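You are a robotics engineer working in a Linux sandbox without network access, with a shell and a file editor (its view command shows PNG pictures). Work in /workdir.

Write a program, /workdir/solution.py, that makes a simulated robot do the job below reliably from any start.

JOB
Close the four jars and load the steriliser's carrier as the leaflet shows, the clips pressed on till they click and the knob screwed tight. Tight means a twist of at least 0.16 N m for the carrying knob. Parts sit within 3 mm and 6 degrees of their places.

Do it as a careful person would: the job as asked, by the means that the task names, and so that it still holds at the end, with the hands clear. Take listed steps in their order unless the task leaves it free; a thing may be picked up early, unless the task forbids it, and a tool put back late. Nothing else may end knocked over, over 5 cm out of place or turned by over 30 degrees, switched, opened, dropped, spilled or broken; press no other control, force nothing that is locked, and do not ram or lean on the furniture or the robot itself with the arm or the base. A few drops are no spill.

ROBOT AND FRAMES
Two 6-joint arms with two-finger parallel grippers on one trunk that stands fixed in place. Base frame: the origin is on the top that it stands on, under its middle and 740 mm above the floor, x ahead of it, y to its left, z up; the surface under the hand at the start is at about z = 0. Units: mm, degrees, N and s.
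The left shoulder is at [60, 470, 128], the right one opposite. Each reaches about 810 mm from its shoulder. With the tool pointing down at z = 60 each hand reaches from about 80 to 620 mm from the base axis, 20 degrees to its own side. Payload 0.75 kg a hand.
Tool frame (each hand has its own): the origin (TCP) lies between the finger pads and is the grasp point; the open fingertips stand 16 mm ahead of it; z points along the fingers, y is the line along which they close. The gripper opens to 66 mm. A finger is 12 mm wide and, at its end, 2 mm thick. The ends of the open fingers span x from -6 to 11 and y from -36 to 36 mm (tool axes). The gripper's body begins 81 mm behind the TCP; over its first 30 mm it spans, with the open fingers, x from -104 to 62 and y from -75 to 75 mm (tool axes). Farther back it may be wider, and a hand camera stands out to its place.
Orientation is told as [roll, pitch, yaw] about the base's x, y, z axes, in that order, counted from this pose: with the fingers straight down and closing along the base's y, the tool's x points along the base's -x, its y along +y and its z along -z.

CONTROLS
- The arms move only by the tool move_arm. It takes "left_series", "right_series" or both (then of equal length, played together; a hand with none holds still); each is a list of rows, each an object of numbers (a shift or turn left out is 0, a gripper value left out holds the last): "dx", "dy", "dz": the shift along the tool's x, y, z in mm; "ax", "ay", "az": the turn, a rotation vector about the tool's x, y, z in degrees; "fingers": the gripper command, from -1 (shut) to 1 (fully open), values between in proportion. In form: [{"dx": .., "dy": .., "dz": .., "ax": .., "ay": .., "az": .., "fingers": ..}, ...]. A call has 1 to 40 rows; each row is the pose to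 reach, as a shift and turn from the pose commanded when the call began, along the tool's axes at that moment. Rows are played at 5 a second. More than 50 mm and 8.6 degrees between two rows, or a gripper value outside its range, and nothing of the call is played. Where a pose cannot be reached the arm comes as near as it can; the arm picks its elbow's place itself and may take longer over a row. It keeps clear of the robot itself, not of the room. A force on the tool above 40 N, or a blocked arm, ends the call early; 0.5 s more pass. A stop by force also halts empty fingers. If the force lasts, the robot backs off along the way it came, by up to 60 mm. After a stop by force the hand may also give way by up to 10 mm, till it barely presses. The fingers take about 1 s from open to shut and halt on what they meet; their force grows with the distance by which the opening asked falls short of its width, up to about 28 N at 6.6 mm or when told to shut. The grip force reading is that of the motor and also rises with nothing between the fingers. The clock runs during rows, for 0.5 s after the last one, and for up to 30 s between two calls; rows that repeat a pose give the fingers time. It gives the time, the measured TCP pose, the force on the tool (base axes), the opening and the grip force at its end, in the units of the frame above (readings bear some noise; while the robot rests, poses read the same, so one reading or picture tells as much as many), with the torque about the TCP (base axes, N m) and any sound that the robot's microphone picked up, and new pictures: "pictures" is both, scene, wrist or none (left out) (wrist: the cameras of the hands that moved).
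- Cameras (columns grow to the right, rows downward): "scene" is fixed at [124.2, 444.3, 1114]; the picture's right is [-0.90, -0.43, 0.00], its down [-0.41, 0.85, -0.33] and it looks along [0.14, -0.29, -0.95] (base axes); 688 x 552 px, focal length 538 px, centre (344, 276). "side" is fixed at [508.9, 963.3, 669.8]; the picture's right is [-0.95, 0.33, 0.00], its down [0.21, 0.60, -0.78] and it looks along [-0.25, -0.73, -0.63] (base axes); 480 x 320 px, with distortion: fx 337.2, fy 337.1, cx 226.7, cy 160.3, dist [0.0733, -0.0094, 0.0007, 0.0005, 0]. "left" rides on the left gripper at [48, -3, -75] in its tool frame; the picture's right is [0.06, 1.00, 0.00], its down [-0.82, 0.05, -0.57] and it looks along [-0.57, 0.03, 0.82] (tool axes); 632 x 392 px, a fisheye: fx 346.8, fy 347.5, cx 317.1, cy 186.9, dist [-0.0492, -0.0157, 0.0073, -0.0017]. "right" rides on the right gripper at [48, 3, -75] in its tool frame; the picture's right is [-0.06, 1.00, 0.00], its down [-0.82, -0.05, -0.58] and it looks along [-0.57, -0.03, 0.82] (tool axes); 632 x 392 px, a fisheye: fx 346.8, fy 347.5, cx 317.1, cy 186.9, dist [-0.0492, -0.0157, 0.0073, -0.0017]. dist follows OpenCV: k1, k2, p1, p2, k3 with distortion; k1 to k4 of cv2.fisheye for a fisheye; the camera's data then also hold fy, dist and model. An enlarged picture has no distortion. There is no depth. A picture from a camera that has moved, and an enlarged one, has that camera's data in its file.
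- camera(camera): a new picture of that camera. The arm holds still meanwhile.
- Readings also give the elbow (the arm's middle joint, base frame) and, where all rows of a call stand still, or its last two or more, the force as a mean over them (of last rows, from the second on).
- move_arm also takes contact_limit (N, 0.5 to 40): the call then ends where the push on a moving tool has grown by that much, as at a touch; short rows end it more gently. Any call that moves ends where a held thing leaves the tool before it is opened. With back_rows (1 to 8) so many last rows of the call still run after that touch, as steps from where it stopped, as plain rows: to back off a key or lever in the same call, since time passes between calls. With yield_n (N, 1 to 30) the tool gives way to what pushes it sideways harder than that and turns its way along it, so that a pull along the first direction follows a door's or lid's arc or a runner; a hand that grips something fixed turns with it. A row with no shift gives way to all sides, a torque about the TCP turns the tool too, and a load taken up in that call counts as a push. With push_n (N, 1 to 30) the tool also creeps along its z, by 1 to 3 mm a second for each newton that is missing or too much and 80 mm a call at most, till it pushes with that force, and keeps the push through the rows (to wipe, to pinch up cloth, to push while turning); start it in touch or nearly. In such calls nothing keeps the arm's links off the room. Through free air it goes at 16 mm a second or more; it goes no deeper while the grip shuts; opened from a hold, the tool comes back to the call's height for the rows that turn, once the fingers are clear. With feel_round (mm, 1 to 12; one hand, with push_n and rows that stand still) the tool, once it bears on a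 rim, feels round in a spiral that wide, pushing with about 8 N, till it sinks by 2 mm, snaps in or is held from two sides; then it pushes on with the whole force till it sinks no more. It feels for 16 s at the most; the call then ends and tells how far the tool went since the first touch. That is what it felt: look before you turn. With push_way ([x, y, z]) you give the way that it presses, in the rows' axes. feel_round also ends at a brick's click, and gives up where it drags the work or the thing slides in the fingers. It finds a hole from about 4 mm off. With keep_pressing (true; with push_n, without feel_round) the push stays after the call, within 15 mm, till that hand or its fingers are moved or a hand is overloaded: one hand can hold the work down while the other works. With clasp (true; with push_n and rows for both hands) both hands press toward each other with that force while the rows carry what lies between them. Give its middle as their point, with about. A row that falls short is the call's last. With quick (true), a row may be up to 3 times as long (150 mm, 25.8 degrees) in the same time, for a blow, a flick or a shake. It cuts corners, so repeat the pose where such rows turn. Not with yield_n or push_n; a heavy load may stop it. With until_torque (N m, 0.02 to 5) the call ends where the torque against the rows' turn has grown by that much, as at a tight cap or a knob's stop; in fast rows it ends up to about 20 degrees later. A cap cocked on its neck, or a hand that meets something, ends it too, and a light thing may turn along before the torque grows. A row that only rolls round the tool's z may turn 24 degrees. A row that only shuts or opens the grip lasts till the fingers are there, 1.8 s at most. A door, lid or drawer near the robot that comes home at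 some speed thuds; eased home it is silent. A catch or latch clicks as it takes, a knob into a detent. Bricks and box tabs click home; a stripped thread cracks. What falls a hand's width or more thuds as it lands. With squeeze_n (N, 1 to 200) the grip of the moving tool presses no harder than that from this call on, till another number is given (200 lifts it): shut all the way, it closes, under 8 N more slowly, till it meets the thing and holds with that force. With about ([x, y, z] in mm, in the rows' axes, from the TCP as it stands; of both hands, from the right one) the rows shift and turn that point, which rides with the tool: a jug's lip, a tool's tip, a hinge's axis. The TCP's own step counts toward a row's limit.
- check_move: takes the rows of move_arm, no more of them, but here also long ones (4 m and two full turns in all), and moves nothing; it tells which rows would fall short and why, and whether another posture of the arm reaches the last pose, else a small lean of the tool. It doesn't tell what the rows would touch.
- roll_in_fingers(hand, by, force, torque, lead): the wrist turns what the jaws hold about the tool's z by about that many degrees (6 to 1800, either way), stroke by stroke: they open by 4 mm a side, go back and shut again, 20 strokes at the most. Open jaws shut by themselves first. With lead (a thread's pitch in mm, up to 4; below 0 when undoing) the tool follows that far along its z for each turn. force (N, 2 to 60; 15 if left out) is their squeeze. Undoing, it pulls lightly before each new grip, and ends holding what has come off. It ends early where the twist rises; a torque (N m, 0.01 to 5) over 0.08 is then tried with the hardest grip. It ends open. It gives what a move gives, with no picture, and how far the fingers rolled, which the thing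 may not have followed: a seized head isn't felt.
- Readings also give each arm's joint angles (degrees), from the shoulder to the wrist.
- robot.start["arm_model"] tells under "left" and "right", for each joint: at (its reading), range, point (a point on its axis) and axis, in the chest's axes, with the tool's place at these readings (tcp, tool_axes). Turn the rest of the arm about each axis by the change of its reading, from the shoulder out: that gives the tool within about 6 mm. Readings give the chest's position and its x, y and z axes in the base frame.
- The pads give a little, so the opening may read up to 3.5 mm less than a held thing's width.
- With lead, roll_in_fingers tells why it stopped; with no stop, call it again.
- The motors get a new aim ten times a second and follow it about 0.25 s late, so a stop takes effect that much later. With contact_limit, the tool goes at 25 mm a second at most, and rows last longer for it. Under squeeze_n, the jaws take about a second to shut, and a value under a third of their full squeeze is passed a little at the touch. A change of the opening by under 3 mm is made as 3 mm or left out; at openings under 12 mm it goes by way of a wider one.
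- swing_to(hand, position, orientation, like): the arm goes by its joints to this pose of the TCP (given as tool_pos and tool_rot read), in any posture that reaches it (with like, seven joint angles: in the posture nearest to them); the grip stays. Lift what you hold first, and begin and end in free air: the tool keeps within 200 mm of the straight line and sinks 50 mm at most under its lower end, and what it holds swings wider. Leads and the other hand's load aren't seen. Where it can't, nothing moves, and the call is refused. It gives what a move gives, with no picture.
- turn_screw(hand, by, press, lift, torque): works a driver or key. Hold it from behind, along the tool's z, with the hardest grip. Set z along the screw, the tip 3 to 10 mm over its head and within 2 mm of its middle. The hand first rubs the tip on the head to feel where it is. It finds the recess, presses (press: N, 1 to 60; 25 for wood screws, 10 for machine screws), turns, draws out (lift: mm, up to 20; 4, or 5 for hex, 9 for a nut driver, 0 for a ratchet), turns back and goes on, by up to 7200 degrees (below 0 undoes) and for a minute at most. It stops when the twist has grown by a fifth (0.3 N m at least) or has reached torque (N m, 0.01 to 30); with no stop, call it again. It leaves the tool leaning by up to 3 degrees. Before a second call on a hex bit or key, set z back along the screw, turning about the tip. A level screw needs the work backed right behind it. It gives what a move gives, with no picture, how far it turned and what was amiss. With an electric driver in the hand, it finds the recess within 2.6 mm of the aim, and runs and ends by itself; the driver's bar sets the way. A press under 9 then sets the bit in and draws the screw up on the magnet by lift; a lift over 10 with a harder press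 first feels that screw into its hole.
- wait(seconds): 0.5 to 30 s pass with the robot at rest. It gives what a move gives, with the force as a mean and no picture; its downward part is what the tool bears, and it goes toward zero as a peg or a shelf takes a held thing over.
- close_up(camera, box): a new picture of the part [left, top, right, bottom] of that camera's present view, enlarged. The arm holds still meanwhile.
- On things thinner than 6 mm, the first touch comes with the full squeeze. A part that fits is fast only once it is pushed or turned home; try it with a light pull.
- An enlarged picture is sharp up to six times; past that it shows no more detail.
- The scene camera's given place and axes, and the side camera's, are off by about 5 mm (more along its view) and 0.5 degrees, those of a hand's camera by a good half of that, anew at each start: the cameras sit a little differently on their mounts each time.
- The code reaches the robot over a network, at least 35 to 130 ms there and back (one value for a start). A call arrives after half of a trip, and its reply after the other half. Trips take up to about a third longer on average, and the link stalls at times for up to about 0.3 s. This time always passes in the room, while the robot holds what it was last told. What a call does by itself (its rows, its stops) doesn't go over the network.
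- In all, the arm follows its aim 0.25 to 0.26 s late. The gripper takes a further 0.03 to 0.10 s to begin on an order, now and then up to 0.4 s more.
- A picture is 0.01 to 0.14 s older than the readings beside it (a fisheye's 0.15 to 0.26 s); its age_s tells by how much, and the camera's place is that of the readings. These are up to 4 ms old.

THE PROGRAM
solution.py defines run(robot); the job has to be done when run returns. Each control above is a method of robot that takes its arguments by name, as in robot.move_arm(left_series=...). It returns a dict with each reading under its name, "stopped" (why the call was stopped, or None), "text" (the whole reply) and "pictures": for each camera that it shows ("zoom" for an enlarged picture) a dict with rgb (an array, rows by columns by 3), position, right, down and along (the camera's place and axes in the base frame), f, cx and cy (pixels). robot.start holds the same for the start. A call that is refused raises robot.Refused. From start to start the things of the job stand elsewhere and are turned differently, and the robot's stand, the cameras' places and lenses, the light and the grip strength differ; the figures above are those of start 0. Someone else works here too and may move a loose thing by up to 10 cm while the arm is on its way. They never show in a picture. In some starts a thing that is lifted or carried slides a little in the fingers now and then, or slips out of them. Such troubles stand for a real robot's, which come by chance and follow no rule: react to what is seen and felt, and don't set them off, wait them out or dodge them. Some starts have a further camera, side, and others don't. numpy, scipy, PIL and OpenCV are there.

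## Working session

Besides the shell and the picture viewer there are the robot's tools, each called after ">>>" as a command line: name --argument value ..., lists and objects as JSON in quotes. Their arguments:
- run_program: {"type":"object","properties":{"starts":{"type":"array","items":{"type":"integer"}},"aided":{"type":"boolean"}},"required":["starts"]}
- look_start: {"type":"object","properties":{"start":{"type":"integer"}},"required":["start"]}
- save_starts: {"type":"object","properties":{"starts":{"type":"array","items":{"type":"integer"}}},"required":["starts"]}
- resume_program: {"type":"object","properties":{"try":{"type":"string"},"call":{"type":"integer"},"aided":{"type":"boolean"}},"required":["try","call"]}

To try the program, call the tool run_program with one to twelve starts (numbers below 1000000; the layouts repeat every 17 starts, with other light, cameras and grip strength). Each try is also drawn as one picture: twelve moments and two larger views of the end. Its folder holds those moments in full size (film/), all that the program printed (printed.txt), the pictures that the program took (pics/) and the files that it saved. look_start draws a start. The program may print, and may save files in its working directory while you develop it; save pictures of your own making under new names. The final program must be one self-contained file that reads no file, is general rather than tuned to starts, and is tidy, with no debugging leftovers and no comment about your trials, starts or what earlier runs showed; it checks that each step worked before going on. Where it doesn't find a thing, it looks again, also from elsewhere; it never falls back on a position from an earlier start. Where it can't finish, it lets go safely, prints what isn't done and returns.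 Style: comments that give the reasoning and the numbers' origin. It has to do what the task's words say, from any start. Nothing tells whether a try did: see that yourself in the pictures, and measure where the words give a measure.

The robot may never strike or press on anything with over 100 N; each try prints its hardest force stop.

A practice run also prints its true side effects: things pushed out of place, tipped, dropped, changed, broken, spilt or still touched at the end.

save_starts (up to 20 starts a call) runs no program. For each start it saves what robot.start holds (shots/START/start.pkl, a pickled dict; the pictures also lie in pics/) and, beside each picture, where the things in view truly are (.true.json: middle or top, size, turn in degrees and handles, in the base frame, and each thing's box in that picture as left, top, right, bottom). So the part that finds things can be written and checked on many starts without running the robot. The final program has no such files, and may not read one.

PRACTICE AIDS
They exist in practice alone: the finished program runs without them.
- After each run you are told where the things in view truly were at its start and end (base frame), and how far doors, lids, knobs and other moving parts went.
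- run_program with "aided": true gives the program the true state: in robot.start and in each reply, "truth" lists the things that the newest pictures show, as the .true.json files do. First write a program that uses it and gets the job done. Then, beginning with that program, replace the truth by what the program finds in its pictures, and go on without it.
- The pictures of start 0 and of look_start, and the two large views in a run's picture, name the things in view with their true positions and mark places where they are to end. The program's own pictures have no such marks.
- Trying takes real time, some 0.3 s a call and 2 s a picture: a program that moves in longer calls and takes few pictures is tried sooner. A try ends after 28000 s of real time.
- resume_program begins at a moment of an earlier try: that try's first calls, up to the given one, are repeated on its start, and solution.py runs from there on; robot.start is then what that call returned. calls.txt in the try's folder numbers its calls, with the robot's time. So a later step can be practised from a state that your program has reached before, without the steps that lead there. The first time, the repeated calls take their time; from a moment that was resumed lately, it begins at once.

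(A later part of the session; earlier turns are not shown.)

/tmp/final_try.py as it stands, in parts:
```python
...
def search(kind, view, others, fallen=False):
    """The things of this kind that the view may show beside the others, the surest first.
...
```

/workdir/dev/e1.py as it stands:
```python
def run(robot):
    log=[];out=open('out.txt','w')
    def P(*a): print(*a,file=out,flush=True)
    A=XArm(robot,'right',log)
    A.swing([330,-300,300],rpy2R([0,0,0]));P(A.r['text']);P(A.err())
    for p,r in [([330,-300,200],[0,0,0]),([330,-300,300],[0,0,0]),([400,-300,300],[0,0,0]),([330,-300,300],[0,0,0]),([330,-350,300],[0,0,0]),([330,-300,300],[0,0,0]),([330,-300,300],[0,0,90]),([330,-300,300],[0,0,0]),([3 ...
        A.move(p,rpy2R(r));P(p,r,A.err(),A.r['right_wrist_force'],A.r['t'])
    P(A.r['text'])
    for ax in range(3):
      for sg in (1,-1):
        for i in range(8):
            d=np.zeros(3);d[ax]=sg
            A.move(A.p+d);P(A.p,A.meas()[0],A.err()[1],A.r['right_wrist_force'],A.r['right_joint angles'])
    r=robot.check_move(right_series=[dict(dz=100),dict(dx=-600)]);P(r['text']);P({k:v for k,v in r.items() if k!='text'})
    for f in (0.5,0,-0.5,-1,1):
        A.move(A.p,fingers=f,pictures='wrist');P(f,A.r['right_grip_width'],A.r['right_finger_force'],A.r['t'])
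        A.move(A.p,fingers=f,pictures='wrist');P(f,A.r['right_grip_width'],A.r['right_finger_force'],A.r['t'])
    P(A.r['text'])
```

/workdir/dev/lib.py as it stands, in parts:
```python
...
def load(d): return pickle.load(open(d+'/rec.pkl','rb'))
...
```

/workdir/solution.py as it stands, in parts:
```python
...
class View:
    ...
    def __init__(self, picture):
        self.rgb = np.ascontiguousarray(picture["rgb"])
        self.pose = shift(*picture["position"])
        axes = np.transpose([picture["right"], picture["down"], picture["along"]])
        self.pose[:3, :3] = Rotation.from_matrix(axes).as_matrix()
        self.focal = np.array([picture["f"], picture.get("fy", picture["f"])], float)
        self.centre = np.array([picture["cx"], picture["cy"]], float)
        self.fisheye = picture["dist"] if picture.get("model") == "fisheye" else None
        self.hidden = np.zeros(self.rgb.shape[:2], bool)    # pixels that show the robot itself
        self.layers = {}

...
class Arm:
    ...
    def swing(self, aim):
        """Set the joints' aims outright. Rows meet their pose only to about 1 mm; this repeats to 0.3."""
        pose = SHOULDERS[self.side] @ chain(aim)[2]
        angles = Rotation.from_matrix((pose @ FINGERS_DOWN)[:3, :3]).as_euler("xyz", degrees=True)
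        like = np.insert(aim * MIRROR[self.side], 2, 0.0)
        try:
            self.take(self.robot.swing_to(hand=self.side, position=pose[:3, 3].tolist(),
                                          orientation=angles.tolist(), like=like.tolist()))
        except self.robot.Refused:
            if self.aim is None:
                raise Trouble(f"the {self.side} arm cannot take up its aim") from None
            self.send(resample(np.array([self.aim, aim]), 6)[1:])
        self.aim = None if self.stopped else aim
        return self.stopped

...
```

```bash
cd /workdir; cat > /tmp/t41.py <<'E'
import glob,re,numpy as np
rows=[]
for f in sorted(glob.glob('runs/0[3-5]*_start*/out.txt')):
    L=open(f).read().splitlines()
    cur=[];ctx=None
    for i,l in enumerate(L):
        if 'LET GO' in l: ctx='seal' if 'LET GO seal' in l else 'other'
        if '  press' in l and ctx=='seal':
            cur.append(l)
            if 'stopped' in l: print(f[5:17],l[:170])
        if 'PRESSED' in l: rows.append(cur);cur=[]
        if 'TROUBLE' in l and 'passed its limit' in l: print(f[5:17],l[:150], re.findall(r'in (\w+)',l)[-3:])
print(len(rows))
E
python3 /tmp/t41.py
```

```text
030_start19/ [633] TROUBLE the right arm was stopped: stopped (right hand): the force on the tool passed its limit at 44 N (the readings are from after the stop);  ['take']
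030_start19/ [677] TROUBLE the right arm was stopped: stopped (right hand): the force on the tool passed its limit at 48 N (the readings are from after the stop);  ['take']
030_start19/ [724] TROUBLE the right arm was stopped: stopped (right hand): the force on the tool passed its limit at 44 N (the readings are from after the stop);  ['take']
030_start34/ [457] TROUBLE the right arm was stopped: stopped (right hand): the force on the tool passed its limit at 43 N (the readings are from after the stop);  ['take']
030_start34/ [498] TROUBLE the right arm was stopped: stopped (right hand): the force on the tool passed its limit at 46 N (the readings are from after the stop);  ['take']
035_start123 [203] TROUBLE the left arm was stopped: stopped in row 4 (left hand): the force on the tool passed its limit at 40 N (the readings are from after the  ['row', 'go_by_joints']
035_start123 [227] TROUBLE the left arm was stopped: stopped in row 4 (left hand): the force on the tool passed its limit at 40 N (the readings are from after the  ['row', 'go_by_joints']
035_start123 [258] TROUBLE the right arm was stopped: stopped in row 5 (right hand): the force on the tool passed its limit at 40 N (the readings are from after th ['row', 'go_by_joints']
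035_start123 [281] TROUBLE the right arm was stopped: stopped in row 5 (right hand): the force on the tool passed its limit at 40 N (the readings are from after th ['row', 'go_by_joints']
035_start123 [307] TROUBLE the right arm was stopped: stopped in row 5 (right hand): the force on the tool passed its limit at 40 N (the readings are from after th ['row', 'go_by_joints']
035_start123 [334] TROUBLE the left arm was stopped: stopped in row 4 (left hand): the force on the tool passed its limit at 40 N (the readings are from after the  ['row', 'go_by_joints']
035_start123 [411] TROUBLE the right arm was stopped: stopped in row 6 (right hand): the force on the tool passed its limit at 40 N (the readings are from after th ['row', 'go_by_joints']
035_start123 [440] TROUBLE the left arm was stopped: stopped in row 3 (left hand): the force on the tool passed its limit at 40 N (the readings are from after the  ['row', 'go_by_joints']
036_start123 [201] TROUBLE the left arm was stopped: stopped in row 3 (left hand): the force on the tool passed its limit at 40 N (the readings are from after the  ['row', 'lift']
036_start123 [204] TROUBLE the left arm was stopped: stopped in row 2 (left hand): the force on the tool passed its limit at 40 N (the readings are from after the  ['row', 'go_by_joints']
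036_start123 [277] TROUBLE the left arm was stopped: stopped in row 3 (left hand): the force on the tool passed its limit at 40 N (the readings are from after the  ['row', 'lift']
036_start123 [302] TROUBLE the left arm was stopped: stopped in row 3 (left hand): the force on the tool passed its limit at 40 N (the readings are from after the  ['row', 'lift']
036_start123 [332] TROUBLE the right arm was stopped: stopped in row 6 (right hand): the force on the tool passed its limit at 40 N (the readings are from after th ['row', 'go_by_joints']
036_start123 [357] TROUBLE the right arm was stopped: stopped in row 5 (right hand): the force on the tool passed its limit at 40 N (the readings are from after th ['row', 'go_by_joints']
036_start123 [391] TROUBLE the left arm was stopped: stopped in row 5 (left hand): the force on the tool passed its limit at 40 N (the readings are from after the  ['row', 'go_by_joints']
036_start123 [420] TROUBLE the right arm was stopped: stopped in row 3 (right hand): the force on the tool passed its limit at 40 N (the readings are from after th ['row', 'lift']
036_start123 [449] TROUBLE the left arm was stopped: stopped in row 3 (left hand): the force on the tool passed its limit at 40 N (the readings are from after the  ['row', 'lift']
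036_start123 [452] TROUBLE the left arm was stopped: stopped in row 2 (left hand): the force on the tool passed its limit at 40 N (the readings are from after the  ['row', 'go_by_joints']
036_start123 [476] TROUBLE the right arm was stopped: stopped in row 4 (right hand): the force on the tool passed its limit at 40 N (the readings are from after th ['row', 'lift']
036_start123 [507] TROUBLE the left arm was stopped: stopped in row 3 (left hand): the force on the tool passed its limit at 40 N (the readings are from after the  ['row', 'lift']
036_start204 [1979] TROUBLE the left arm was stopped: stopped in row 9 (left hand): the force on the tool passed its limit at 50 N (the readings are from after the ['row', 'go_by_joints']
038_start232 [1005] TROUBLE the right arm was stopped: stopped in row 6 (right hand): the force on the tool passed its limit at 40 N (the readings are from after t ['row', 'go_by_joints']
038_start232 [1008] TROUBLE the right arm was stopped: stopped in row 14 (right hand): the force on the tool passed its limit at 40 N (the readings are from after  ['row', 'go_by_joints']
038_start232 [1011] TROUBLE the right arm was stopped: stopped in row 4 (right hand): the force on the tool passed its limit at 40 N (the readings are from after t ['row', 'go_by_joints']
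038_start232 [1022] TROUBLE the right arm was stopped: stopped in row 17 (right hand): the force on the tool passed its limit at 40 N (the readings are from after  ['row', 'go_by_joints']
038_start232 [1024] TROUBLE the right arm was stopped: stopped in row 4 (right hand): the force on the tool passed its limit at 40 N (the readings are from after t ['row', 'go_by_joints']
038_start232 [1026] TROUBLE the right arm was stopped: stopped in row 3 (right hand): the force on the tool passed its limit at 40 N (the readings are from after t ['row', 'go_by_joints']
038_start232 [1028] TROUBLE the right arm was stopped: stopped in row 3 (right hand): the force on the tool passed its limit at 40 N (the readings are from after t ['row', 'go_by_joints']
038_start232 [1030] TROUBLE the right arm was stopped: stopped in row 3 (right hand): the force on the tool passed its limit at 40 N (the readings are from after t ['row', 'go_by_joints']
038_start235 [1036] TROUBLE the right arm was stopped: stopped in row 6 (right hand): the force on the tool passed its limit at 40 N (the readings are from after t ['row', 'go_by_joints']
038_start235 [1039] TROUBLE the right arm was stopped: stopped in row 6 (right hand): the force on the tool passed its limit at 40 N (the readings are from after t ['row', 'go_by_joints']
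038_start235 [1042] TROUBLE the right arm was stopped: stopped in row 7 (right hand): the force on the tool passed its limit at 40 N (the readings are from after t ['row', 'go_by_joints']
038_start236 [1021] TROUBLE the right arm was stopped: stopped in row 5 (right hand): the force on the tool passed its limit at 40 N (the readings are from after t ['row', 'go_by_joints']
038_start236 [1023] TROUBLE the right arm was stopped: stopped in row 4 (right hand): the force on the tool passed its limit at 40 N (the readings are from after t ['row', 'go_by_joints']
046_start286 [319]   press [0.18 0.43 0.04] [-1.9, -3.7, 0.7] stopped (right hand): the force on the tool passed its limit at 51 N (the readings are from after the stop); the commande
046_start286 [319]   press [0.18 0.43 0.04] [-1.9, -3.7, 0.7] stopped (right hand): the force on the tool passed its limit at 51 N (the readings are from after the stop); the commande
046_start290 [315]   press [0.34 0.72 0.28] [-1.2, -2.0, -0.5] stopped (right hand): the force on the tool passed its limit at 40 N (the readings are from after the stop); the command
050_start314 [422]   press [ 2.01  1.67 -0.25] [-2.7, 3.2, 0.2] stopped (left hand): the force on the tool passed its limit at 101 N (the readings are from after the stop); the comman
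050_start314 [422]   press [ 2.01  1.67 -0.25] [-2.7, 3.2, 0.2] stopped (left hand): the force on the tool passed its limit at 101 N (the readings are from after the stop); the comman
050_start316 [321] TROUBLE the right arm was stopped: stopped in row 3 (right hand): the force on the tool passed its limit at 119 N (the readings are from after t ['row', 'press']
458
```

```bash
cd /workdir && python3 - <<'E'
exec(open('dev/lib.py').read())
for run,side,lo,hi,xy in (('050_start316','right',316,324,(295,-45)),('050_start314','left',419,425,(338,100)),('046_start286','right',315,322,None)):
    st,calls,S=load('runs/'+run)
    for i in range(lo-1,hi):
        n,k,r=calls[i]
        if not isinstance(r,dict) or side+'_tool_pos' not in r: continue
        p=np.array(xy if xy else r[side+'_tool_pos'][:2])
        j=[{a:b for a,b in t.items() if a not in('box','boxes','name','handles')} for t in r.get('truth') or [] if 'seal' in t['name'] and np.hypot(*(np.array(t['centre'][:2])-p))<70]
        print(i+1,n,r['t'],r[side+'_tool_pos'],r[side+'_tool_rot'],r[side+'_wrist_force'],r[side+'_grip_width'],r[side+'_finger_force'],str(j[:1])[:230])
    print()
E
```

```text
316 swing_to 548.7 [293.6, -39.4, 123.5] [-1.5, -8.4, 98.7] [1.7, 2.7, 4.2] 49.8 0.0 [{'centre': [299.0, -43.0, 92.0], 'size': [68.0, 57.0, 4.0], 'yaw': 45.0, 'tilt': 0, 'foot_top_z': [90.0, 94.0]}]
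317 swing_to 549.5 [293.7, -39.1, 115.4] [-1.3, -8.5, 98.7] [2.0, 2.9, 3.2] 49.8 0.0 [{'centre': [299.0, -43.0, 92.0], 'size': [68.0, 57.0, 4.0], 'yaw': 45.0, 'tilt': 0, 'foot_top_z': [90.0, 94.0]}]
318 swing_to 550.4 [294.2, -39.0, 108.5] [-1.3, -8.8, 98.6] [2.4, 2.7, 10.3] 49.9 0.3 [{'centre': [299.0, -42.0, 92.0], 'size': [68.0, 57.0, 4.0], 'yaw': 45.0, 'tilt': 0, 'foot_top_z': [90.0, 94.0]}]
319 swing_to 551.2 [294.2, -39.0, 108.0] [-1.2, -9.0, 98.5] [0.0, 1.1, 18.3] 49.9 0.3 [{'centre': [299.0, -42.0, 92.0], 'size': [68.0, 57.0, 4.0], 'yaw': 45.0, 'tilt': 0, 'foot_top_z': [90.0, 94.0]}]
320 swing_to 552.0 [294.2, -39.0, 108.0] [-1.2, -9.0, 98.5] [3.6, 7.2, 30.6] 49.9 0.3 [{'centre': [299.0, -42.0, 92.0], 'size': [68.0, 57.0, 4.0], 'yaw': 45.0, 'tilt': 0, 'foot_top_z': [90.0, 94.0]}]
321 move_arm 553.0 [294.4, -41.3, 103.6] [-0.8, -8.2, 98.5] [-1.6, -5.1, -3.6] 49.8 0.1 [{'centre': [270.0, 2.0, 56.0], 'size': [68.0, 57.0, 4.0], 'yaw': -175.0, 'tilt': 73, 'foot_top_z': [14.0, 99.0]}]
322 swing_to 553.8 [294.1, -41.1, 103.9] [-0.8, -8.3, 98.6] [1.2, 0.9, -0.8] 49.8 0.2 [{'centre': [270.0, 2.0, 56.0], 'size': [68.0, 57.0, 4.0], 'yaw': -175.0, 'tilt': 73, 'foot_top_z': [14.0, 99.0]}]
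323 move_arm 555.2 [295.7, -45.5, 131.0] [-0.8, -8.1, 98.4] [-0.2, 0.3, -5.8] 49.8 0.0 [{'centre': [270.0, 2.0, 56.0], 'size': [68.0, 57.0, 4.0], 'yaw': -175.0, 'tilt': 73, 'foot_top_z': [14.0, 99.0]}]
324 move_arm 560.1 [296.8, -45.7, 133.5] [-1.2, -8.3, 98.2] [2.5, 4.0, -2.7] 18.8 0.0 [{'centre': [270.0, 2.0, 56.0], 'size': [68.0, 57.0, 4.0], 'yaw': -175.0, 'tilt': 73, 'foot_top_z': [14.0, 99.0]}]

419 swing_to 692.5 [336.9, 100.6, 125.8] [-2.1, -1.1, -26.5] [1.4, -2.9, -4.5] 50.0 0.0 [{'centre': [339.0, 102.0, 93.0], 'size': [68.0, 57.0, 4.0], 'yaw': -46.0, 'tilt': 3, 'foot_top_z': [90.0, 97.0]}]
420 swing_to 693.4 [335.9, 99.7, 118.8] [-1.4, -1.4, -27.2] [0.0, -0.2, 4.6] 50.0 0.1 [{'centre': [339.0, 102.0, 93.0], 'size': [68.0, 57.0, 4.0], 'yaw': -46.0, 'tilt': 3, 'foot_top_z': [90.0, 97.0]}]
421 swing_to 694.2 [336.4, 99.3, 111.4] [-1.5, -1.7, -27.3] [1.9, -1.8, 8.2] 50.0 0.1 [{'centre': [340.0, 101.0, 92.0], 'size': [68.0, 57.0, 4.0], 'yaw': -46.0, 'tilt': 0, 'foot_top_z': [90.0, 94.0]}]
422 swing_to 695.4 [337.7, 101.3, 110.5] [-1.2, -1.5, -27.8] [-2.7, 3.2, 0.2] 50.0 0.0 [{'centre': [339.0, 100.0, 92.0], 'size': [68.0, 57.0, 4.0], 'yaw': -44.0, 'tilt': 1, 'foot_top_z': [90.0, 94.0]}]
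423 swing_to 696.2 [337.7, 101.4, 110.7] [-1.2, -1.5, -27.8] [4.0, -5.7, 2.3] 50.0 0.0 [{'centre': [339.0, 100.0, 92.0], 'size': [68.0, 57.0, 4.0], 'yaw': -44.0, 'tilt': 1, 'foot_top_z': [90.0, 94.0]}]
424 move_arm 697.6 [335.6, 99.9, 130.4] [-1.4, -1.4, -27.4] [0.4, -0.7, -5.0] 50.0 0.2 [{'centre': [339.0, 100.0, 92.0], 'size': [68.0, 57.0, 4.0], 'yaw': -44.0, 'tilt': 0, 'foot_top_z': [90.0, 94.0]}]
425 move_arm 702.6 [308.1, 90.8, 158.8] [5.0, -15.7, 73.1] [-6.6, 11.1, -3.8] 50.0 0.0 [{'centre': [339.0, 100.0, 92.0], 'size': [68.0, 57.0, 4.0], 'yaw': -44.0, 'tilt': 0, 'foot_top_z': [90.0, 94.0]}]

315 move_arm 547.2 [279.8, -53.1, 127.9] [3.3, -0.3, 111.3] [-1.8, -2.8, 1.0] 49.6 0.0 [{'centre': [283.0, -45.0, 92.0], 'size': [68.0, 57.0, 4.0], 'yaw': 42.0, 'tilt': 0, 'foot_top_z': [90.0, 94.0]}]
316 swing_to 548.1 [278.9, -53.4, 127.9] [2.8, 0.1, 111.7] [6.8, 12.2, 1.0] 49.6 0.0 [{'centre': [283.0, -45.0, 92.0], 'size': [68.0, 57.0, 4.0], 'yaw': 42.0, 'tilt': 0, 'foot_top_z': [90.0, 94.0]}]
317 swing_to 549.0 [280.2, -53.6, 120.3] [3.2, -0.5, 111.3] [0.6, 0.6, 3.1] 49.6 0.1 [{'centre': [283.0, -45.0, 92.0], 'size': [68.0, 57.0, 4.0], 'yaw': 42.0, 'tilt': 0, 'foot_top_z': [90.0, 94.0]}]
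318 swing_to 549.8 [280.5, -53.2, 112.8] [3.2, -0.6, 111.3] [1.3, 3.7, 12.3] 50.0 0.8 [{'centre': [283.0, -45.0, 92.0], 'size': [68.0, 57.0, 4.0], 'yaw': 42.0, 'tilt': 0, 'foot_top_z': [90.0, 94.0]}]
319 swing_to 550.9 [280.4, -53.5, 112.4] [3.0, -0.5, 111.4] [-1.9, -3.7, 0.7] 50.0 0.6 [{'centre': [286.0, -43.0, 92.0], 'size': [68.0, 57.0, 4.0], 'yaw': 32.0, 'tilt': 2, 'foot_top_z': [89.0, 96.0]}]
320 swing_to 551.8 [280.3, -53.6, 112.6] [3.1, -0.5, 111.4] [-1.1, -0.8, -1.3] 50.0 0.5 [{'centre': [286.0, -43.0, 92.0], 'size': [68.0, 57.0, 4.0], 'yaw': 32.0, 'tilt': 2, 'foot_top_z': [89.0, 96.0]}]
321 move_arm 553.0 [280.2, -54.1, 133.1] [3.2, -0.5, 111.5] [1.0, 0.7, -5.3] 49.6 0.0 [{'centre': [283.0, -46.0, 92.0], 'size': [68.0, 57.0, 4.0], 'yaw': 33.0, 'tilt': 0, 'foot_top_z': [90.0, 94.0]}]
322 move_arm 556.8 [280.9, -57.6, 136.8] [1.5, 2.8, 40.5] [6.3, 11.4, 1.2] 49.6 0.1 [{'centre': [283.0, -46.0, 92.0], 'size': [68.0, 57.0, 4.0], 'yaw': 33.0, 'tilt': 0, 'foot_top_z': [90.0, 94.0]}]
```

```bash
cd /workdir && cat > /tmp/t42.py <<'E'
exec(open('dev/lib.py').read())
import glob,re,collections,pickle
out=[]
for d in sorted(glob.glob('runs/04[3-7]_start*')+glob.glob('runs/050_start*')):
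    try: st,calls,S=load(d)
    except Exception as e: continue
    L=open(d+'/out.txt').read().splitlines()
    ctx=None;idx=[];est=None
    for l in L:
        m=re.search(r'LET GO seal \[(.*?)\] (\S+) (\S+)',l)
        if m: est=(float(m.group(1).split()[2]),float(m.group(3)))
        if 'LET GO' in l: ctx='LET GO seal' in l; idx=[]
        if ctx and '  press' in l: idx.append(int(l[1:l.index(']')]))
        if ctx and 'PRESSED' in l and idx:
            seq=[]
            for i in [idx[0]-1]+sorted(set(idx)):
                n,k,r=calls[i-1]
                sides=[s for s in('left','right') if abs(r[s+'_grip_width']-50)<2]
                if not sides: continue
                s=sides[0] if len(sides)==1 else calls[idx[0]-1][1].get('hand')
                p=np.array(r[s+'_tool_pos'][:2])
                j=sorted([t for t in r.get('truth') or [] if 'seal' in t['name'] and t['centre'][2]>80],key=lambda t:np.hypot(*(np.array(t['centre'][:2])-p)))
                if j: seq.append((j[0]['foot_top_z'],r[s+'_wrist_force'][2]))
            out.append((d[5:],idx[0],est,seq));idx=[];est=None
pickle.dump(out,open('/tmp/presses.pkl','wb'))
print(len(out))
C=collections.Counter()
for d,i,est,seq in out:
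    home=[f[1]<=94.5 for f,_ in seq]
    C[home.index(True) if True in home else 'never']+=1
print(C)
print(collections.Counter(tuple(s[0][0]) for *_,s in out if s))
for d,i,est,seq in out:
    home=[f[1]<=94.5 for f,_ in seq]
    if seq and not any(home[:2]): print(d,i,est and np.round(est,1),[(int(f[0]),int(f[1]),round(F)) for f,F in seq])
E
python3 /tmp/t42.py
```

```text
154
Counter({1: 35, 3: 31, 'never': 30, 2: 30, 0: 28})
Counter({(90.0, 95.0): 39, (90.0, 94.0): 27, (90.0, 96.0): 26, (91.0, 96.0): 11, (90.0, 97.0): 10, (91.0, 95.0): 10, (89.0, 97.0): 9, (89.0, 96.0): 9, (92.0, 96.0): 6, (91.0, 97.0): 2, (89.0, 98.0): 2, (91.0, 94.0): 1, (94.0, 97.0): 1, (90.0, 98.0): 1})
046_start282 391 [2.7 0.3] [(92, 96, 3), (92, 96, 5), (91, 96, 7), (90, 97, 18)]
046_start282 406 None [(90, 96, 4), (90, 96, 4), (90, 95, 11), (90, 94, 15)]
046_start283 536 [1.2 1.3] [(90, 96, 4), (90, 95, 12), (90, 95, 19), (90, 94, 27)]
046_start284 418 [2.6 2.1] [(90, 97, 4), (90, 95, 11), (90, 94, 15), (90, 94, 30)]
046_start284 464 [1.1 1.5] [(90, 95, 4), (90, 95, 12), (90, 94, 20), (90, 94, 24)]
046_start284 509 [1.7 1.9] [(90, 97, 4), (90, 95, 8), (90, 94, 18), (90, 94, 29)]
046_start285 273 [2.1 1.3] [(90, 96, 4), (91, 95, 12), (90, 94, 17), (90, 94, 29)]
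046_start285 373 [1.  1.5] [(90, 95, 1), (90, 95, 2), (90, 95, 6), (90, 94, 11)]
046_start286 274 [1.6 1.9] [(90, 96, 4), (90, 95, 13), (90, 95, 18), (90, 94, 24)]
046_start286 392 [2.  0.8] [(92, 96, 4), (90, 96, 13), (90, 95, 20), (90, 95, 31)]
046_start286 441 [1.8 1.4] [(91, 96, 3), (90, 96, 8), (90, 94, 15), (90, 94, 24)]
046_start287 397 [2.3 0.1] [(92, 96, 3), (91, 97, 4), (89, 98, 6), (89, 97, 17)]
046_start287 411 None [(90, 97, 2), (90, 96, 4), (90, 96, 5), (90, 96, 12)]
046_start287 456 [0.6 1.4] [(90, 95, 2), (90, 95, 4), (90, 95, 8), (90, 94, 18)]
046_start288 289 [2.  0.2] [(91, 96, 3), (91, 95, 9), (90, 94, 20), (90, 94, 28)]
046_start288 346 [1.6 2.9] [(90, 97, 2), (90, 97, 4), (90, 96, 5), (90, 94, 10)]
046_start288 407 [1.4 0.4] [(91, 95, 4), (91, 95, 8), (90, 95, 18), (90, 95, 22)]
046_start289 310 [1.7 0.3] [(91, 95, 2), (91, 95, 4), (91, 95, 6), (90, 95, 17)]
046_start289 354 [1.2 1.3] [(90, 95, 3), (90, 95, 3), (90, 95, 9), (90, 94, 16)]
046_start290 313 [1.4 0.7] [(91, 95, 3), (90, 95, 12), (90, 95, 21), (90, 94, 0)]
046_start290 355 [1.  1.3] [(90, 95, 3), (90, 95, 8), (90, 94, 18), (90, 94, 30)]
046_start290 447 [1.4 1.9] [(89, 96, 4), (90, 96, 13), (90, 94, 18), (90, 94, 32)]
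046_start291 359 [2.1 3.9] [(89, 97, 3), (91, 95, 3), (90, 95, 10), (90, 94, 18)]
046_start291 402 [2.  1.8] [(90, 96, 4), (90, 95, 13), (90, 94, 17), (90, 94, 33)]
046_start291 467 [2.2 2.2] [(90, 96, 3), (90, 96, 4), (90, 94, 9), (90, 94, 11)]
046_start292 358 [2.7 2. ] [(91, 97, 3), (91, 96, 4), (91, 95, 10), (90, 95, 17)]
046_start292 371 None [(90, 95, 4), (90, 95, 12), (90, 94, 19), (90, 94, 28)]
046_start293 410 [1.8 2.1] [(90, 96, 2), (90, 95, 2), (91, 95, 10), (90, 94, 16)]
046_start293 534 [1.7 0.9] [(91, 95, 3), (90, 95, 11), (90, 94, 16), (90, 94, 31)]
046_start293 584 [1.4 2.1] [(90, 96, 2), (90, 96, 10), (90, 96, 16), (90, 95, 24)]
047_start294 346 [1.  1.4] [(90, 95, 2), (90, 95, 4), (90, 94, 10), (90, 94, 17)]
047_start294 390 [2.1 1.3] [(90, 97, 3), (90, 95, 12), (90, 95, 16), (90, 95, 29)]
047_start294 548 [1.5 1.7] [(90, 95, 3), (90, 95, 15), (90, 94, 21), (90, 94, 28)]
047_start295 317 [1.2 2.7] [(90, 96, 2), (90, 96, 5), (91, 95, 9), (90, 94, 9)]
047_start295 420 [1.8 3.9] [(90, 97, 1), (90, 97, 3), (91, 96, 11), (90, 96, 18)]
047_start295 432 None [(90, 95, 3), (91, 96, 10), (91, 95, 18), (90, 95, 23)]
047_start296 405 [2.6 0.2] [(92, 96, 3), (92, 96, 4), (91, 96, 8), (90, 96, 16)]
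047_start296 417 None [(90, 96, -1), (90, 96, 4), (90, 95, 8), (90, 96, 19)]
047_start297 381 [2.2 1.2] [(91, 96, 2), (91, 95, 5), (90, 95, 11), (90, 94, 16)]
047_start297 424 [1.3 1.6] [(90, 95, 0), (90, 95, 3), (90, 95, 9), (90, 94, 13)]
047_start298 377 [2.1 1.5] [(91, 96, 3), (91, 95, 5), (90, 95, 10), (90, 94, 10)]
047_start298 425 [1.  1.8] [(90, 96, 3), (91, 95, 3), (90, 95, 4), (90, 94, 17)]
047_start299 312 [1.3 2. ] [(90, 95, 3), (90, 95, 14), (90, 94, 20), (90, 94, 26)]
047_start299 360 [2.9 0.8] [(91, 96, 2), (91, 96, 5), (90, 96, 3), (90, 96, 13)]
047_start299 372 None [(90, 96, 2), (90, 96, 4), (90, 96, 7), (90, 95, 15)]
047_start299 415 [2.4 0.7] [(91, 95, 3), (91, 95, 4), (90, 96, 11), (90, 96, 18)]
047_start300 351 [1.8 1.4] [(90, 95, 3), (91, 95, 12), (90, 94, 19), (90, 94, 28)]
047_start300 409 [2.3 3. ] [(90, 96, 2), (91, 95, 5), (91, 95, 7), (90, 94, 19)]
047_start300 457 [2.4 0.2] [(91, 96, 2), (90, 96, 4), (90, 95, 9), (90, 94, 13)]
047_start301 269 [1.6 0.5] [(91, 95, 3), (90, 95, 12), (90, 94, 18), (90, 94, 30)]
047_start301 789 [2.2 2.3] [(89, 97, 4), (90, 95, 9), (90, 95, 20), (90, 94, 28)]
047_start302 391 [1.4 1. ] [(90, 95, 0), (90, 95, 2), (90, 94, 5), (90, 94, 11)]
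047_start302 465 [1.9 0.8] [(91, 95, 4), (91, 95, 13), (90, 94, 15), (90, 94, 27)]
047_start303 314 [1. 2.] [(90, 95, 3), (90, 95, 12), (90, 95, 20), (90, 94, 30)]
047_start303 364 [2.8 0.2] [(92, 96, 4), (89, 97, 13), (89, 97, 20), (90, 96, 21)]
047_start303 379 None [(90, 96, 3), (90, 96, 5), (90, 96, 7), (90, 94, 10)]
047_start303 441 [1.1 1.2] [(90, 95, 0), (90, 95, 3), (90, 94, 8), (90, 94, 15)]
047_start304 356 [1.8 1.2] [(91, 96, 3), (90, 95, 10), (90, 95, 19), (90, 95, 26)]
047_start304 418 [2.  3.8] [(90, 95, 2), (91, 95, 4), (90, 95, 10), (90, 94, 13)]
047_start304 479 [2.  2.2] [(89, 97, 4), (90, 96, 4), (90, 96, 7), (90, 95, 15)]
047_start304 492 None [(90, 95, 0), (90, 95, 2), (90, 95, 9), (90, 95, 15)]
047_start305 376 [1.9 0.4] [(91, 96, 3), (90, 96, 10), (90, 94, 20), (90, 94, 27)]
047_start305 432 [1.8 2.4] [(90, 97, 2), (90, 96, 3), (90, 96, 5), (90, 94, 17)]
050_start306 432 [1.9 3.1] [(89, 98, 2), (91, 95, 3), (90, 94, 10), (90, 94, 17)]
050_start308 645 [2.1 2.9] [(90, 97, 4), (90, 96, 14), (90, 95, 18), (90, 94, 30)]
050_start308 798 [4.2 0.9] [(94, 97, 4), (93, 98, 16), (93, 97, 25), (93, 97, 33)]
050_start309 276 [1.  1.3] [(90, 95, 4), (90, 96, 15), (90, 94, 18), (90, 94, 28)]
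050_start309 341 [1.5 2.3] [(89, 96, 3), (89, 96, 4), (90, 94, 9), (90, 94, 17)]
050_start309 397 [1.5 3.9] [(89, 97, 2), (89, 97, 5), (90, 96, 10), (91, 96, 18)]
050_start309 422 None [(90, 96, 2), (90, 96, 4), (90, 95, 9), (90, 94, 14)]
050_start310 353 [1.  1.7] [(90, 95, 2), (90, 95, 4), (90, 94, 11), (90, 94, 10)]
050_start310 411 [1.6 2.7] [(90, 97, 2), (90, 97, 5), (90, 96, 12), (91, 96, 16)]
050_start310 424 None [(90, 96, 4), (90, 96, 12), (90, 95, 17), (90, 94, 30)]
050_start310 499 [2.1 1.4] [(91, 96, 3), (91, 95, 13), (90, 94, 19), (90, 94, 27)]
050_start311 294 [2.  2.1] [(90, 96, 3), (91, 95, 5), (91, 95, 11), (90, 94, 18)]
050_start311 353 [1.8 3.1] [(90, 98, 4), (90, 96, 12), (90, 96, 17), (90, 96, 30)]
050_start311 364 None [(90, 95, 1), (90, 95, 3), (90, 95, 11), (90, 95, 18)]
050_start312 308 [1.5 2.2] [(89, 96, 1), (89, 96, 4), (90, 95, 9), (90, 94, 17)]
050_start313 492 [2.  0.7] [(91, 95, 3), (91, 95, 14), (90, 95, 19), (90, 95, 24)]
050_start313 551 [1.  2.4] [(90, 96, 3), (90, 96, 4), (90, 95, 8), (90, 94, 13)]
050_start313 609 [1.7 3.8] [(89, 98, 3), (90, 98, 5), (90, 96, 10), (90, 96, 18)]
050_start313 627 None [(90, 96, 4), (91, 95, 10), (90, 94, 13), (90, 94, 27)]
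050_start314 299 [2.3 2. ] [(90, 96, 3), (91, 95, 4), (90, 95, 10), (90, 94, 16)]
050_start314 356 [1.4 2.2] [(90, 96, 2), (90, 96, 3), (90, 94, 3), (90, 94, 13)]
050_start315 454 [2.5 0.4] [(91, 96, 2), (91, 95, 4), (90, 95, 9), (90, 95, 14)]
050_start315 467 None [(90, 95, 2), (90, 95, 4), (90, 95, 10), (90, 95, 12)]
050_start315 512 [2.2 0.4] [(91, 96, 4), (90, 95, 11), (90, 95, 17), (90, 94, 33)]
050_start316 571 [0.8 1.3] [(90, 95, 2), (90, 95, 4), (90, 94, 10), (90, 94, 17)]
050_start317 383 [2.6 0.9] [(92, 96, 2), (90, 97, 14), (90, 96, 21), (90, 96, 32)]
050_start317 395 None [(90, 96, 4), (90, 95, 12), (90, 95, 21), (90, 94, 27)]
050_start317 441 [1.5 1.9] [(90, 95, 3), (90, 96, 15), (90, 94, 20), (90, 94, 31)]
```

```bash
cd /workdir && python3 - <<'E'
exec(open('dev/lib.py').read())
st,calls,S=load('runs/050_start316')
K=[calls[i-1][1] for i in (316,317,318,319,320,321)]
open('dev/k316.txt','w').write('K='+repr(K)+'\n')
for k in K[:5]: print(np.round(k['position'],1),np.round(k['orientation'],1))
print([[round(v,1) for v in r.values()] for r in K[5]['right_series']])
E
cat > dev/stress1.py <<'E'
import numpy as np
def run(robot):
    def st(r): return [(t['name'][:4],t['centre'],t['yaw'],t.get('tilt')) for t in r.get('truth') or [] if ('seal' in t['name'] or 'dams' in t['name']) and np.hypot(t['centre'][0]-295,t['centre'][1]+45)<60]
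    def go(k,off):
        return robot.swing_to(hand='right',position=(np.array(k['position'])+off).tolist(),orientation=k['orientation'],like=k['like'])
    rng=np.random.default_rng(1)
    for n in range(150):
        off=np.zeros(3) if n<3 else np.append(rng.normal(0,1.5,2),0)
        for j in (2,3,4,5):
            r=go(K[j],off) if j<5 else robot.move_arm(**K[5])
            if j==4: at=r['right_tool_pos'];F=r['right_wrist_force'];ff=r['right_finger_force']
            if r['stopped']:
                print(n,j,off.round(1),r['stopped'][-140:-90],st(r));break
        if n<4 or n%15==0: print(n,off.round(1),at,F,ff,st(r))
        if any(t[3]>8 for t in st(r)) or len(st(r))<2: print('thrown',n);break
        go(K[0],off);go(K[1],off)
E
cat dev/k316.txt dev/stress1.py > solution.py
```

```text
[292.8 -38.2 126. ] [-2.  -8.7 98.7]
[295.1 -39.2 118.2] [-1.3 -9.2 98.4]
[295.1 -39.2 108.2] [-1.3 -9.2 98.5]
[293.3 -42.8  96.3] [-0.3 -7.8 98.4]
[291.4 -46.6  84.5] [ 0.7 -6.4 98.3]
[[-8.3, -3.5, -26.4, 1.8, -2.2, -0.1], [-15.3, -6.0, -53.3, 3.6, -4.4, -0.2], [-15.8, -5.6, -63.2, 3.6, -4.3, -0.1], [-15.8, -5.6, -63.2, 3.6, -4.3, -0.1]]
```

>>> resume_program --try "050_start316" --call 317 --aided true

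```text
start 316: the program ran to its end; ended at 1359 s after 892 calls; force stops 1, the hardest at 40 N; side effects: none; picture: runs/051_start316/film.png
truly, at the start (base frame, mm): jar carrier middle [340.0, 0.0, 74.0], turned -90.0 degrees; cherry jar middle [364.0, 402.0, 41.0], turned 56.0 degrees; rubber seal middle [243.0, -190.0, 18.0], turned 178.0 degrees; glass lid middle [162.0, 120.0, 9.0], turned 128.0 degrees; bean jar middle [141.0, 217.0, 41.0], turned 41.0 degrees; rubber seal middle [241.0, -274.0, 18.0], turned 178.0 degrees; glass lid middle [308.0, 555.0, 9.0], turned 176.0 degrees; mirabelle jar middle [479.0, 512.0, 41.0], turned 149.0 degrees; rubber seal middle [238.0, -358.0, 18.0], turned 178.0 degrees; glass lid middle [415.0, 209.0, 9.0], turned -156.0 degrees; damson jar middle [514.0, -41.0, 41.0], turned -107.0 degrees; rubber seal middle [236.0, -442.0, 18.0], turned 178.0 degrees; glass lid middle [162.0, 340.0, 9.0], turned 170.0 degrees; preserving thermometer middle [357.0, -196.0, 98.0], turned -107.0 degrees; spring clip middle [87.0, -129.0, 7.0], turned 161.0 degrees; spring clip middle [410.0, -314.0, 7.0], turned -117.0 degrees
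truly, at the end (base frame, mm): jar carrier middle [340.0, 0.0, 74.0], turned -90.0 degrees; cherry jar middle [387.0, 46.0, 53.0], turned -43.0 degrees; rubber seal middle [391.0, -50.0, 92.0], turned -45.0 degrees; glass lid middle [162.0, 120.0, 9.0], turned 128.0 degrees; bean jar middle [387.0, -47.0, 53.0], turned -117.0 degrees; rubber seal middle [241.0, -274.0, 18.0], turned 178.0 degrees; glass lid middle [308.0, 555.0, 9.0], turned 176.0 degrees; mirabelle jar middle [294.0, 48.0, 53.0], turned 70.0 degrees; rubber seal middle [164.0, 34.0, 25.0], turned 9.0 degrees; glass lid middle [415.0, 209.0, 9.0], turned -156.0 degrees; damson jar middle [166.0, -6.0, 27.0], turned -173.0 degrees; rubber seal middle [236.0, -442.0, 18.0], turned 178.0 degrees; glass lid middle [162.0, 340.0, 9.0], turned 170.0 degrees; preserving thermometer middle [357.0, -196.0, 98.0], turned -107.0 degrees; spring clip middle [87.0, -129.0, 7.0], turned 161.0 degrees; spring clip middle [410.0, -314.0, 7.0], turned -117.0 degrees
0 [0. 0. 0.] [294.2, -38.8, 107.8] [3.9, 6.1, 30.6] 0.7 [('rubb', [298.0, -43.0, 92.0], 44.0, 0), ('dams', [293.0, -48.0, 53.0], -152.0, 0)]
1 [0. 0. 0.] [294.7, -38.9, 107.9] [4.0, 6.0, 29.7] 0.6 [('rubb', [298.0, -43.0, 92.0], 43.0, 0), ('dams', [293.0, -47.0, 53.0], -154.0, 0)]
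2 [0. 0. 0.] [294.8, -39.5, 107.7] [4.0, 6.6, 30.2] 0.0 [('rubb', [298.0, -44.0, 92.0], 43.0, 0), ('dams', [293.0, -48.0, 53.0], -154.0, 0)]
3 [0.5 1.2 0. ] [294.6, -38.1, 107.7] [5.6, 6.7, 30.3] 0.2 [('rubb', [297.0, -43.0, 92.0], 42.0, 0), ('dams', [293.0, -48.0, 53.0], -154.0, 0)]
5 5 [1.4 0.7 0. ] ght hand): the force on the tool passed its limit  [('rubb', [298.0, -43.0, 92.0], 43.0, 0), ('dams', [294.0, -47.0, 53.0], -153.0, 0)]
15 [-4.1 -2.8  0. ] [293.9, -41.1, 108.0] [6.3, 8.5, 30.6] 0.1 [('rubb', [298.0, -43.0, 92.0], 36.0, 0), ('dams', [294.0, -46.0, 53.0], -160.0, 0)]
30 [ 1.3 -1.6  0. ] [295.6, -42.0, 105.4] [3.7, 6.3, 29.0] 0.6 [('rubb', [296.0, -44.0, 92.0], 41.0, 0), ('dams', [293.0, -47.0, 53.0], -155.0, 0)]
45 [1.3 1.  0. ] [294.6, -39.3, 107.6] [-2.3, -4.2, 26.5] 2.0 [('rubb', [297.0, -43.0, 92.0], 42.0, 0), ('dams', [294.0, -46.0, 53.0], -154.0, 0)]
60 [0.1 0.  0. ] [293.6, -38.4, 107.5] [3.5, 6.1, 31.0] 1.2 [('rubb', [296.0, -44.0, 92.0], 42.0, 0), ('dams', [293.0, -47.0, 53.0], -154.0, 0)]
75 [ 0.8 -0.6  0. ] [293.4, -38.8, 107.5] [3.3, 5.7, 30.7] 1.6 [('rubb', [296.0, -44.0, 92.0], 42.0, 0), ('dams', [293.0, -47.0, 53.0], -154.0, 0)]
90 [-2.5  1.2  0. ] [291.4, -38.2, 107.2] [1.5, 1.1, 27.9] 0.3 [('rubb', [297.0, -43.0, 92.0], 45.0, 0), ('dams', [294.0, -46.0, 53.0], -151.0, 0)]
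105 [-1. -0.  0.] [293.2, -39.0, 107.9] [3.4, 6.6, 30.7] 0.1 [('rubb', [295.0, -43.0, 92.0], 47.0, 0), ('dams', [293.0, -47.0, 53.0], -148.0, 0)]
120 [0.6 0.4 0. ] [294.4, -40.2, 107.5] [-1.5, -3.5, 26.1] 0.7 [('rubb', [296.0, -44.0, 92.0], 42.0, 0), ('dams', [293.0, -47.0, 53.0], -153.0, 0)]
135 [ 0.1 -2.   0. ] [293.7, -40.8, 107.9] [3.5, 7.5, 30.6] 0.1 [('rubb', [296.0, -44.0, 92.0], 43.0, 0), ('dams', [293.0, -47.0, 53.0], -152.0, 0)]
thrown 148
```

```bash
cd /workdir && cat > dev/stress2.py <<'E'
import numpy as np
def run(robot):
    def st(r): return [(t['name'][:4],t['centre'],t['yaw'],t.get('tilt')) for t in r.get('truth') or [] if ('seal' in t['name'] or 'dams' in t['name']) and np.hypot(t['centre'][0]-295,t['centre'][1]+45)<60]
    def go(k,off):
        return robot.swing_to(hand='right',position=(np.array(k['position'])+off).tolist(),orientation=k['orientation'],like=k['like'])
    rng=np.random.default_rng(SEED)
    if OPEN!=50:
        go(K[0],np.zeros(3));robot.move_arm(right_series=[dict(fingers=2*OPEN/66-1)]*4)
        go(K[0],SHIFT);go(K[1],SHIFT)
    for n in range(N):
        off=np.append(rng.normal(0,1.2,2),0)+SHIFT
        for j in range(2,LAST+1): r=go(K[j],off)
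        at=r['right_tool_pos'];F=r['right_wrist_force'];ff=r['right_finger_force']
        if not r['stopped']:
            rows=[dict(dx=rng.uniform(-3,3),dy=rng.uniform(-3,3),dz=rng.uniform(-DZ,0),az=rng.uniform(-1,1)) for _ in range(39)]+[dict(dz=0)]
            r=robot.move_arm(right_series=rows)
        if r['stopped']: print(n,'STOP',off.round(1),r['stopped'][:110],st(r))
        if n<2 or n%15==0: print(n,off.round(1),at,F,ff,st(r))
        if any(t[3]>8 for t in st(r)) or len(st(r))<2: print('thrown',n,off.round(1),at,st(r));break
        go(K[0],off);go(K[1],off)
E
(cat dev/k316.txt dev/stress2.py; echo "SEED=1;N=60;LAST=4;DZ=12;OPEN=50;SHIFT=np.zeros(3)") > solution.py
```

```text
(no output)
```

>>> resume_program --try "050_start316" --call 317 --aided true

```text
start 316: the program ran to its end; ended at 586 s after 16 calls; force stops 0; side effects: carrier seal is still touched; carrier jar is still touched; picture: runs/052_start316/film.png
truly, at the start (base frame, mm): jar carrier middle [340.0, 0.0, 74.0], turned -90.0 degrees; cherry jar middle [364.0, 402.0, 41.0], turned 56.0 degrees; rubber seal middle [243.0, -190.0, 18.0], turned 178.0 degrees; glass lid middle [162.0, 120.0, 9.0], turned 128.0 degrees; bean jar middle [141.0, 217.0, 41.0], turned 41.0 degrees; rubber seal middle [241.0, -274.0, 18.0], turned 178.0 degrees; glass lid middle [308.0, 555.0, 9.0], turned 176.0 degrees; mirabelle jar middle [479.0, 512.0, 41.0], turned 149.0 degrees; rubber seal middle [238.0, -358.0, 18.0], turned 178.0 degrees; glass lid middle [415.0, 209.0, 9.0], turned -156.0 degrees; damson jar middle [514.0, -41.0, 41.0], turned -107.0 degrees; rubber seal middle [236.0, -442.0, 18.0], turned 178.0 degrees; glass lid middle [162.0, 340.0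, 9.0], turned 170.0 degrees; preserving thermometer middle [357.0, -196.0, 98.0], turned -107.0 degrees; spring clip middle [87.0, -129.0, 7.0], turned 161.0 degrees; spring clip middle [410.0, -314.0, 7.0], turned -117.0 degrees
truly, at the end (base frame, mm): jar carrier middle [340.0, 0.0, 74.0], turned -90.0 degrees; cherry jar middle [386.0, 46.0, 53.0], turned -43.0 degrees; rubber seal middle [391.0, -50.0, 92.0], turned -45.0 degrees; glass lid middle [162.0, 120.0, 9.0], turned 128.0 degrees; bean jar middle [387.0, -47.0, 53.0], turned -117.0 degrees; rubber seal middle [241.0, -274.0, 18.0], turned 178.0 degrees; glass lid middle [308.0, 555.0, 9.0], turned 176.0 degrees; mirabelle jar middle [294.0, 47.0, 53.0], turned 72.0 degrees; rubber seal middle [274.0, -40.0, 95.0], turned 44.0 degrees; glass lid middle [415.0, 209.0, 9.0], turned -156.0 degrees; damson jar middle [286.0, -46.0, 58.0], turned -153.0 degrees; rubber seal middle [236.0, -442.0, 18.0], turned 178.0 degrees; glass lid middle [162.0, 340.0, 9.0], turned 170.0 degrees; preserving thermometer middle [357.0, -196.0, 98.0], turned -107.0 degrees; spring clip middle [87.0, -129.0, 7.0], turned 161.0 degrees; spring clip middle [410.0, -314.0, 7.0], turned -117.0 degrees
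0 [0.4 1.  0. ] [294.6, -38.1, 107.8] [1.4, 2.1, 29.4] 1.1 [('rubb', [298.0, -43.0, 92.0], 44.0, 0), ('dams', [294.0, -47.0, 53.0], -153.0, 0)]
1 [ 2.  -1.4  0. ] [296.2, -39.6, 107.7] [4.2, 6.3, 29.7] 0.5 [('rubb', [291.0, -42.0, 94.0], 43.0, 5), ('dams', [290.0, -47.0, 54.0], -153.0, 5)]
thrown 2 [-0.4  1.7  0. ] [296.1, -39.1, 107.6] [('rubb', [275.0, -40.0, 95.0], 44.0, 24), ('dams', [286.0, -46.0, 58.0], -153.0, 24)]
```

```bash
cd /workdir && ls runs/052_start316 runs/052_start316/film; tail -4 runs/052_start316/calls.txt | cut -c1-420; python3 -c "
from PIL import Image
im=Image.open('runs/052_start316/film.png');print(im.size)"; sed -n 1,60p src/f_shapes.py | grep -n -i -A8 "jar" | head -50
```

```text
runs/052_start316:
calls.txt
film
film.png
printed.txt
solution.py

runs/052_start316/film:
00_549s.png
01_549s.png
02_549s.png
03_586s.png
04_586s.png
05_586s.png
06_586s.png
07_586s.png
08_586s.png
09_586s.png
10_586s.png
11_586s.png
330 575.9 s swing_to
331 576.7 s swing_to
332 577.5 s swing_to
333 586.1 s move_arm
(1280, 1000)
56:JAR_SHAPE = Shape(lathe(
57-    (0, 0, UNSEEN), (24, 0, (0, 0.6, 0)), (25.7, 2.5, (0, 0.6, 0)), (25.7, 68, (0, 0.1, 0)), (28.6, 72, OUTLINE),
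58-    (28.6, 77, OUTLINE), (0, 77, UNSEEN)), tone=greenness, clear=True)
59-# From close above, the thin wall hardly shows and the fruit's edges mislead; the flange is plain.
60-FLANGE_SHAPE = Shape(lathe((0, 72, UNSEEN), (28.6, 72, OUTLINE), (28.6, 77, OUTLINE), (0, 77, UNSEEN), step=1.5),
```

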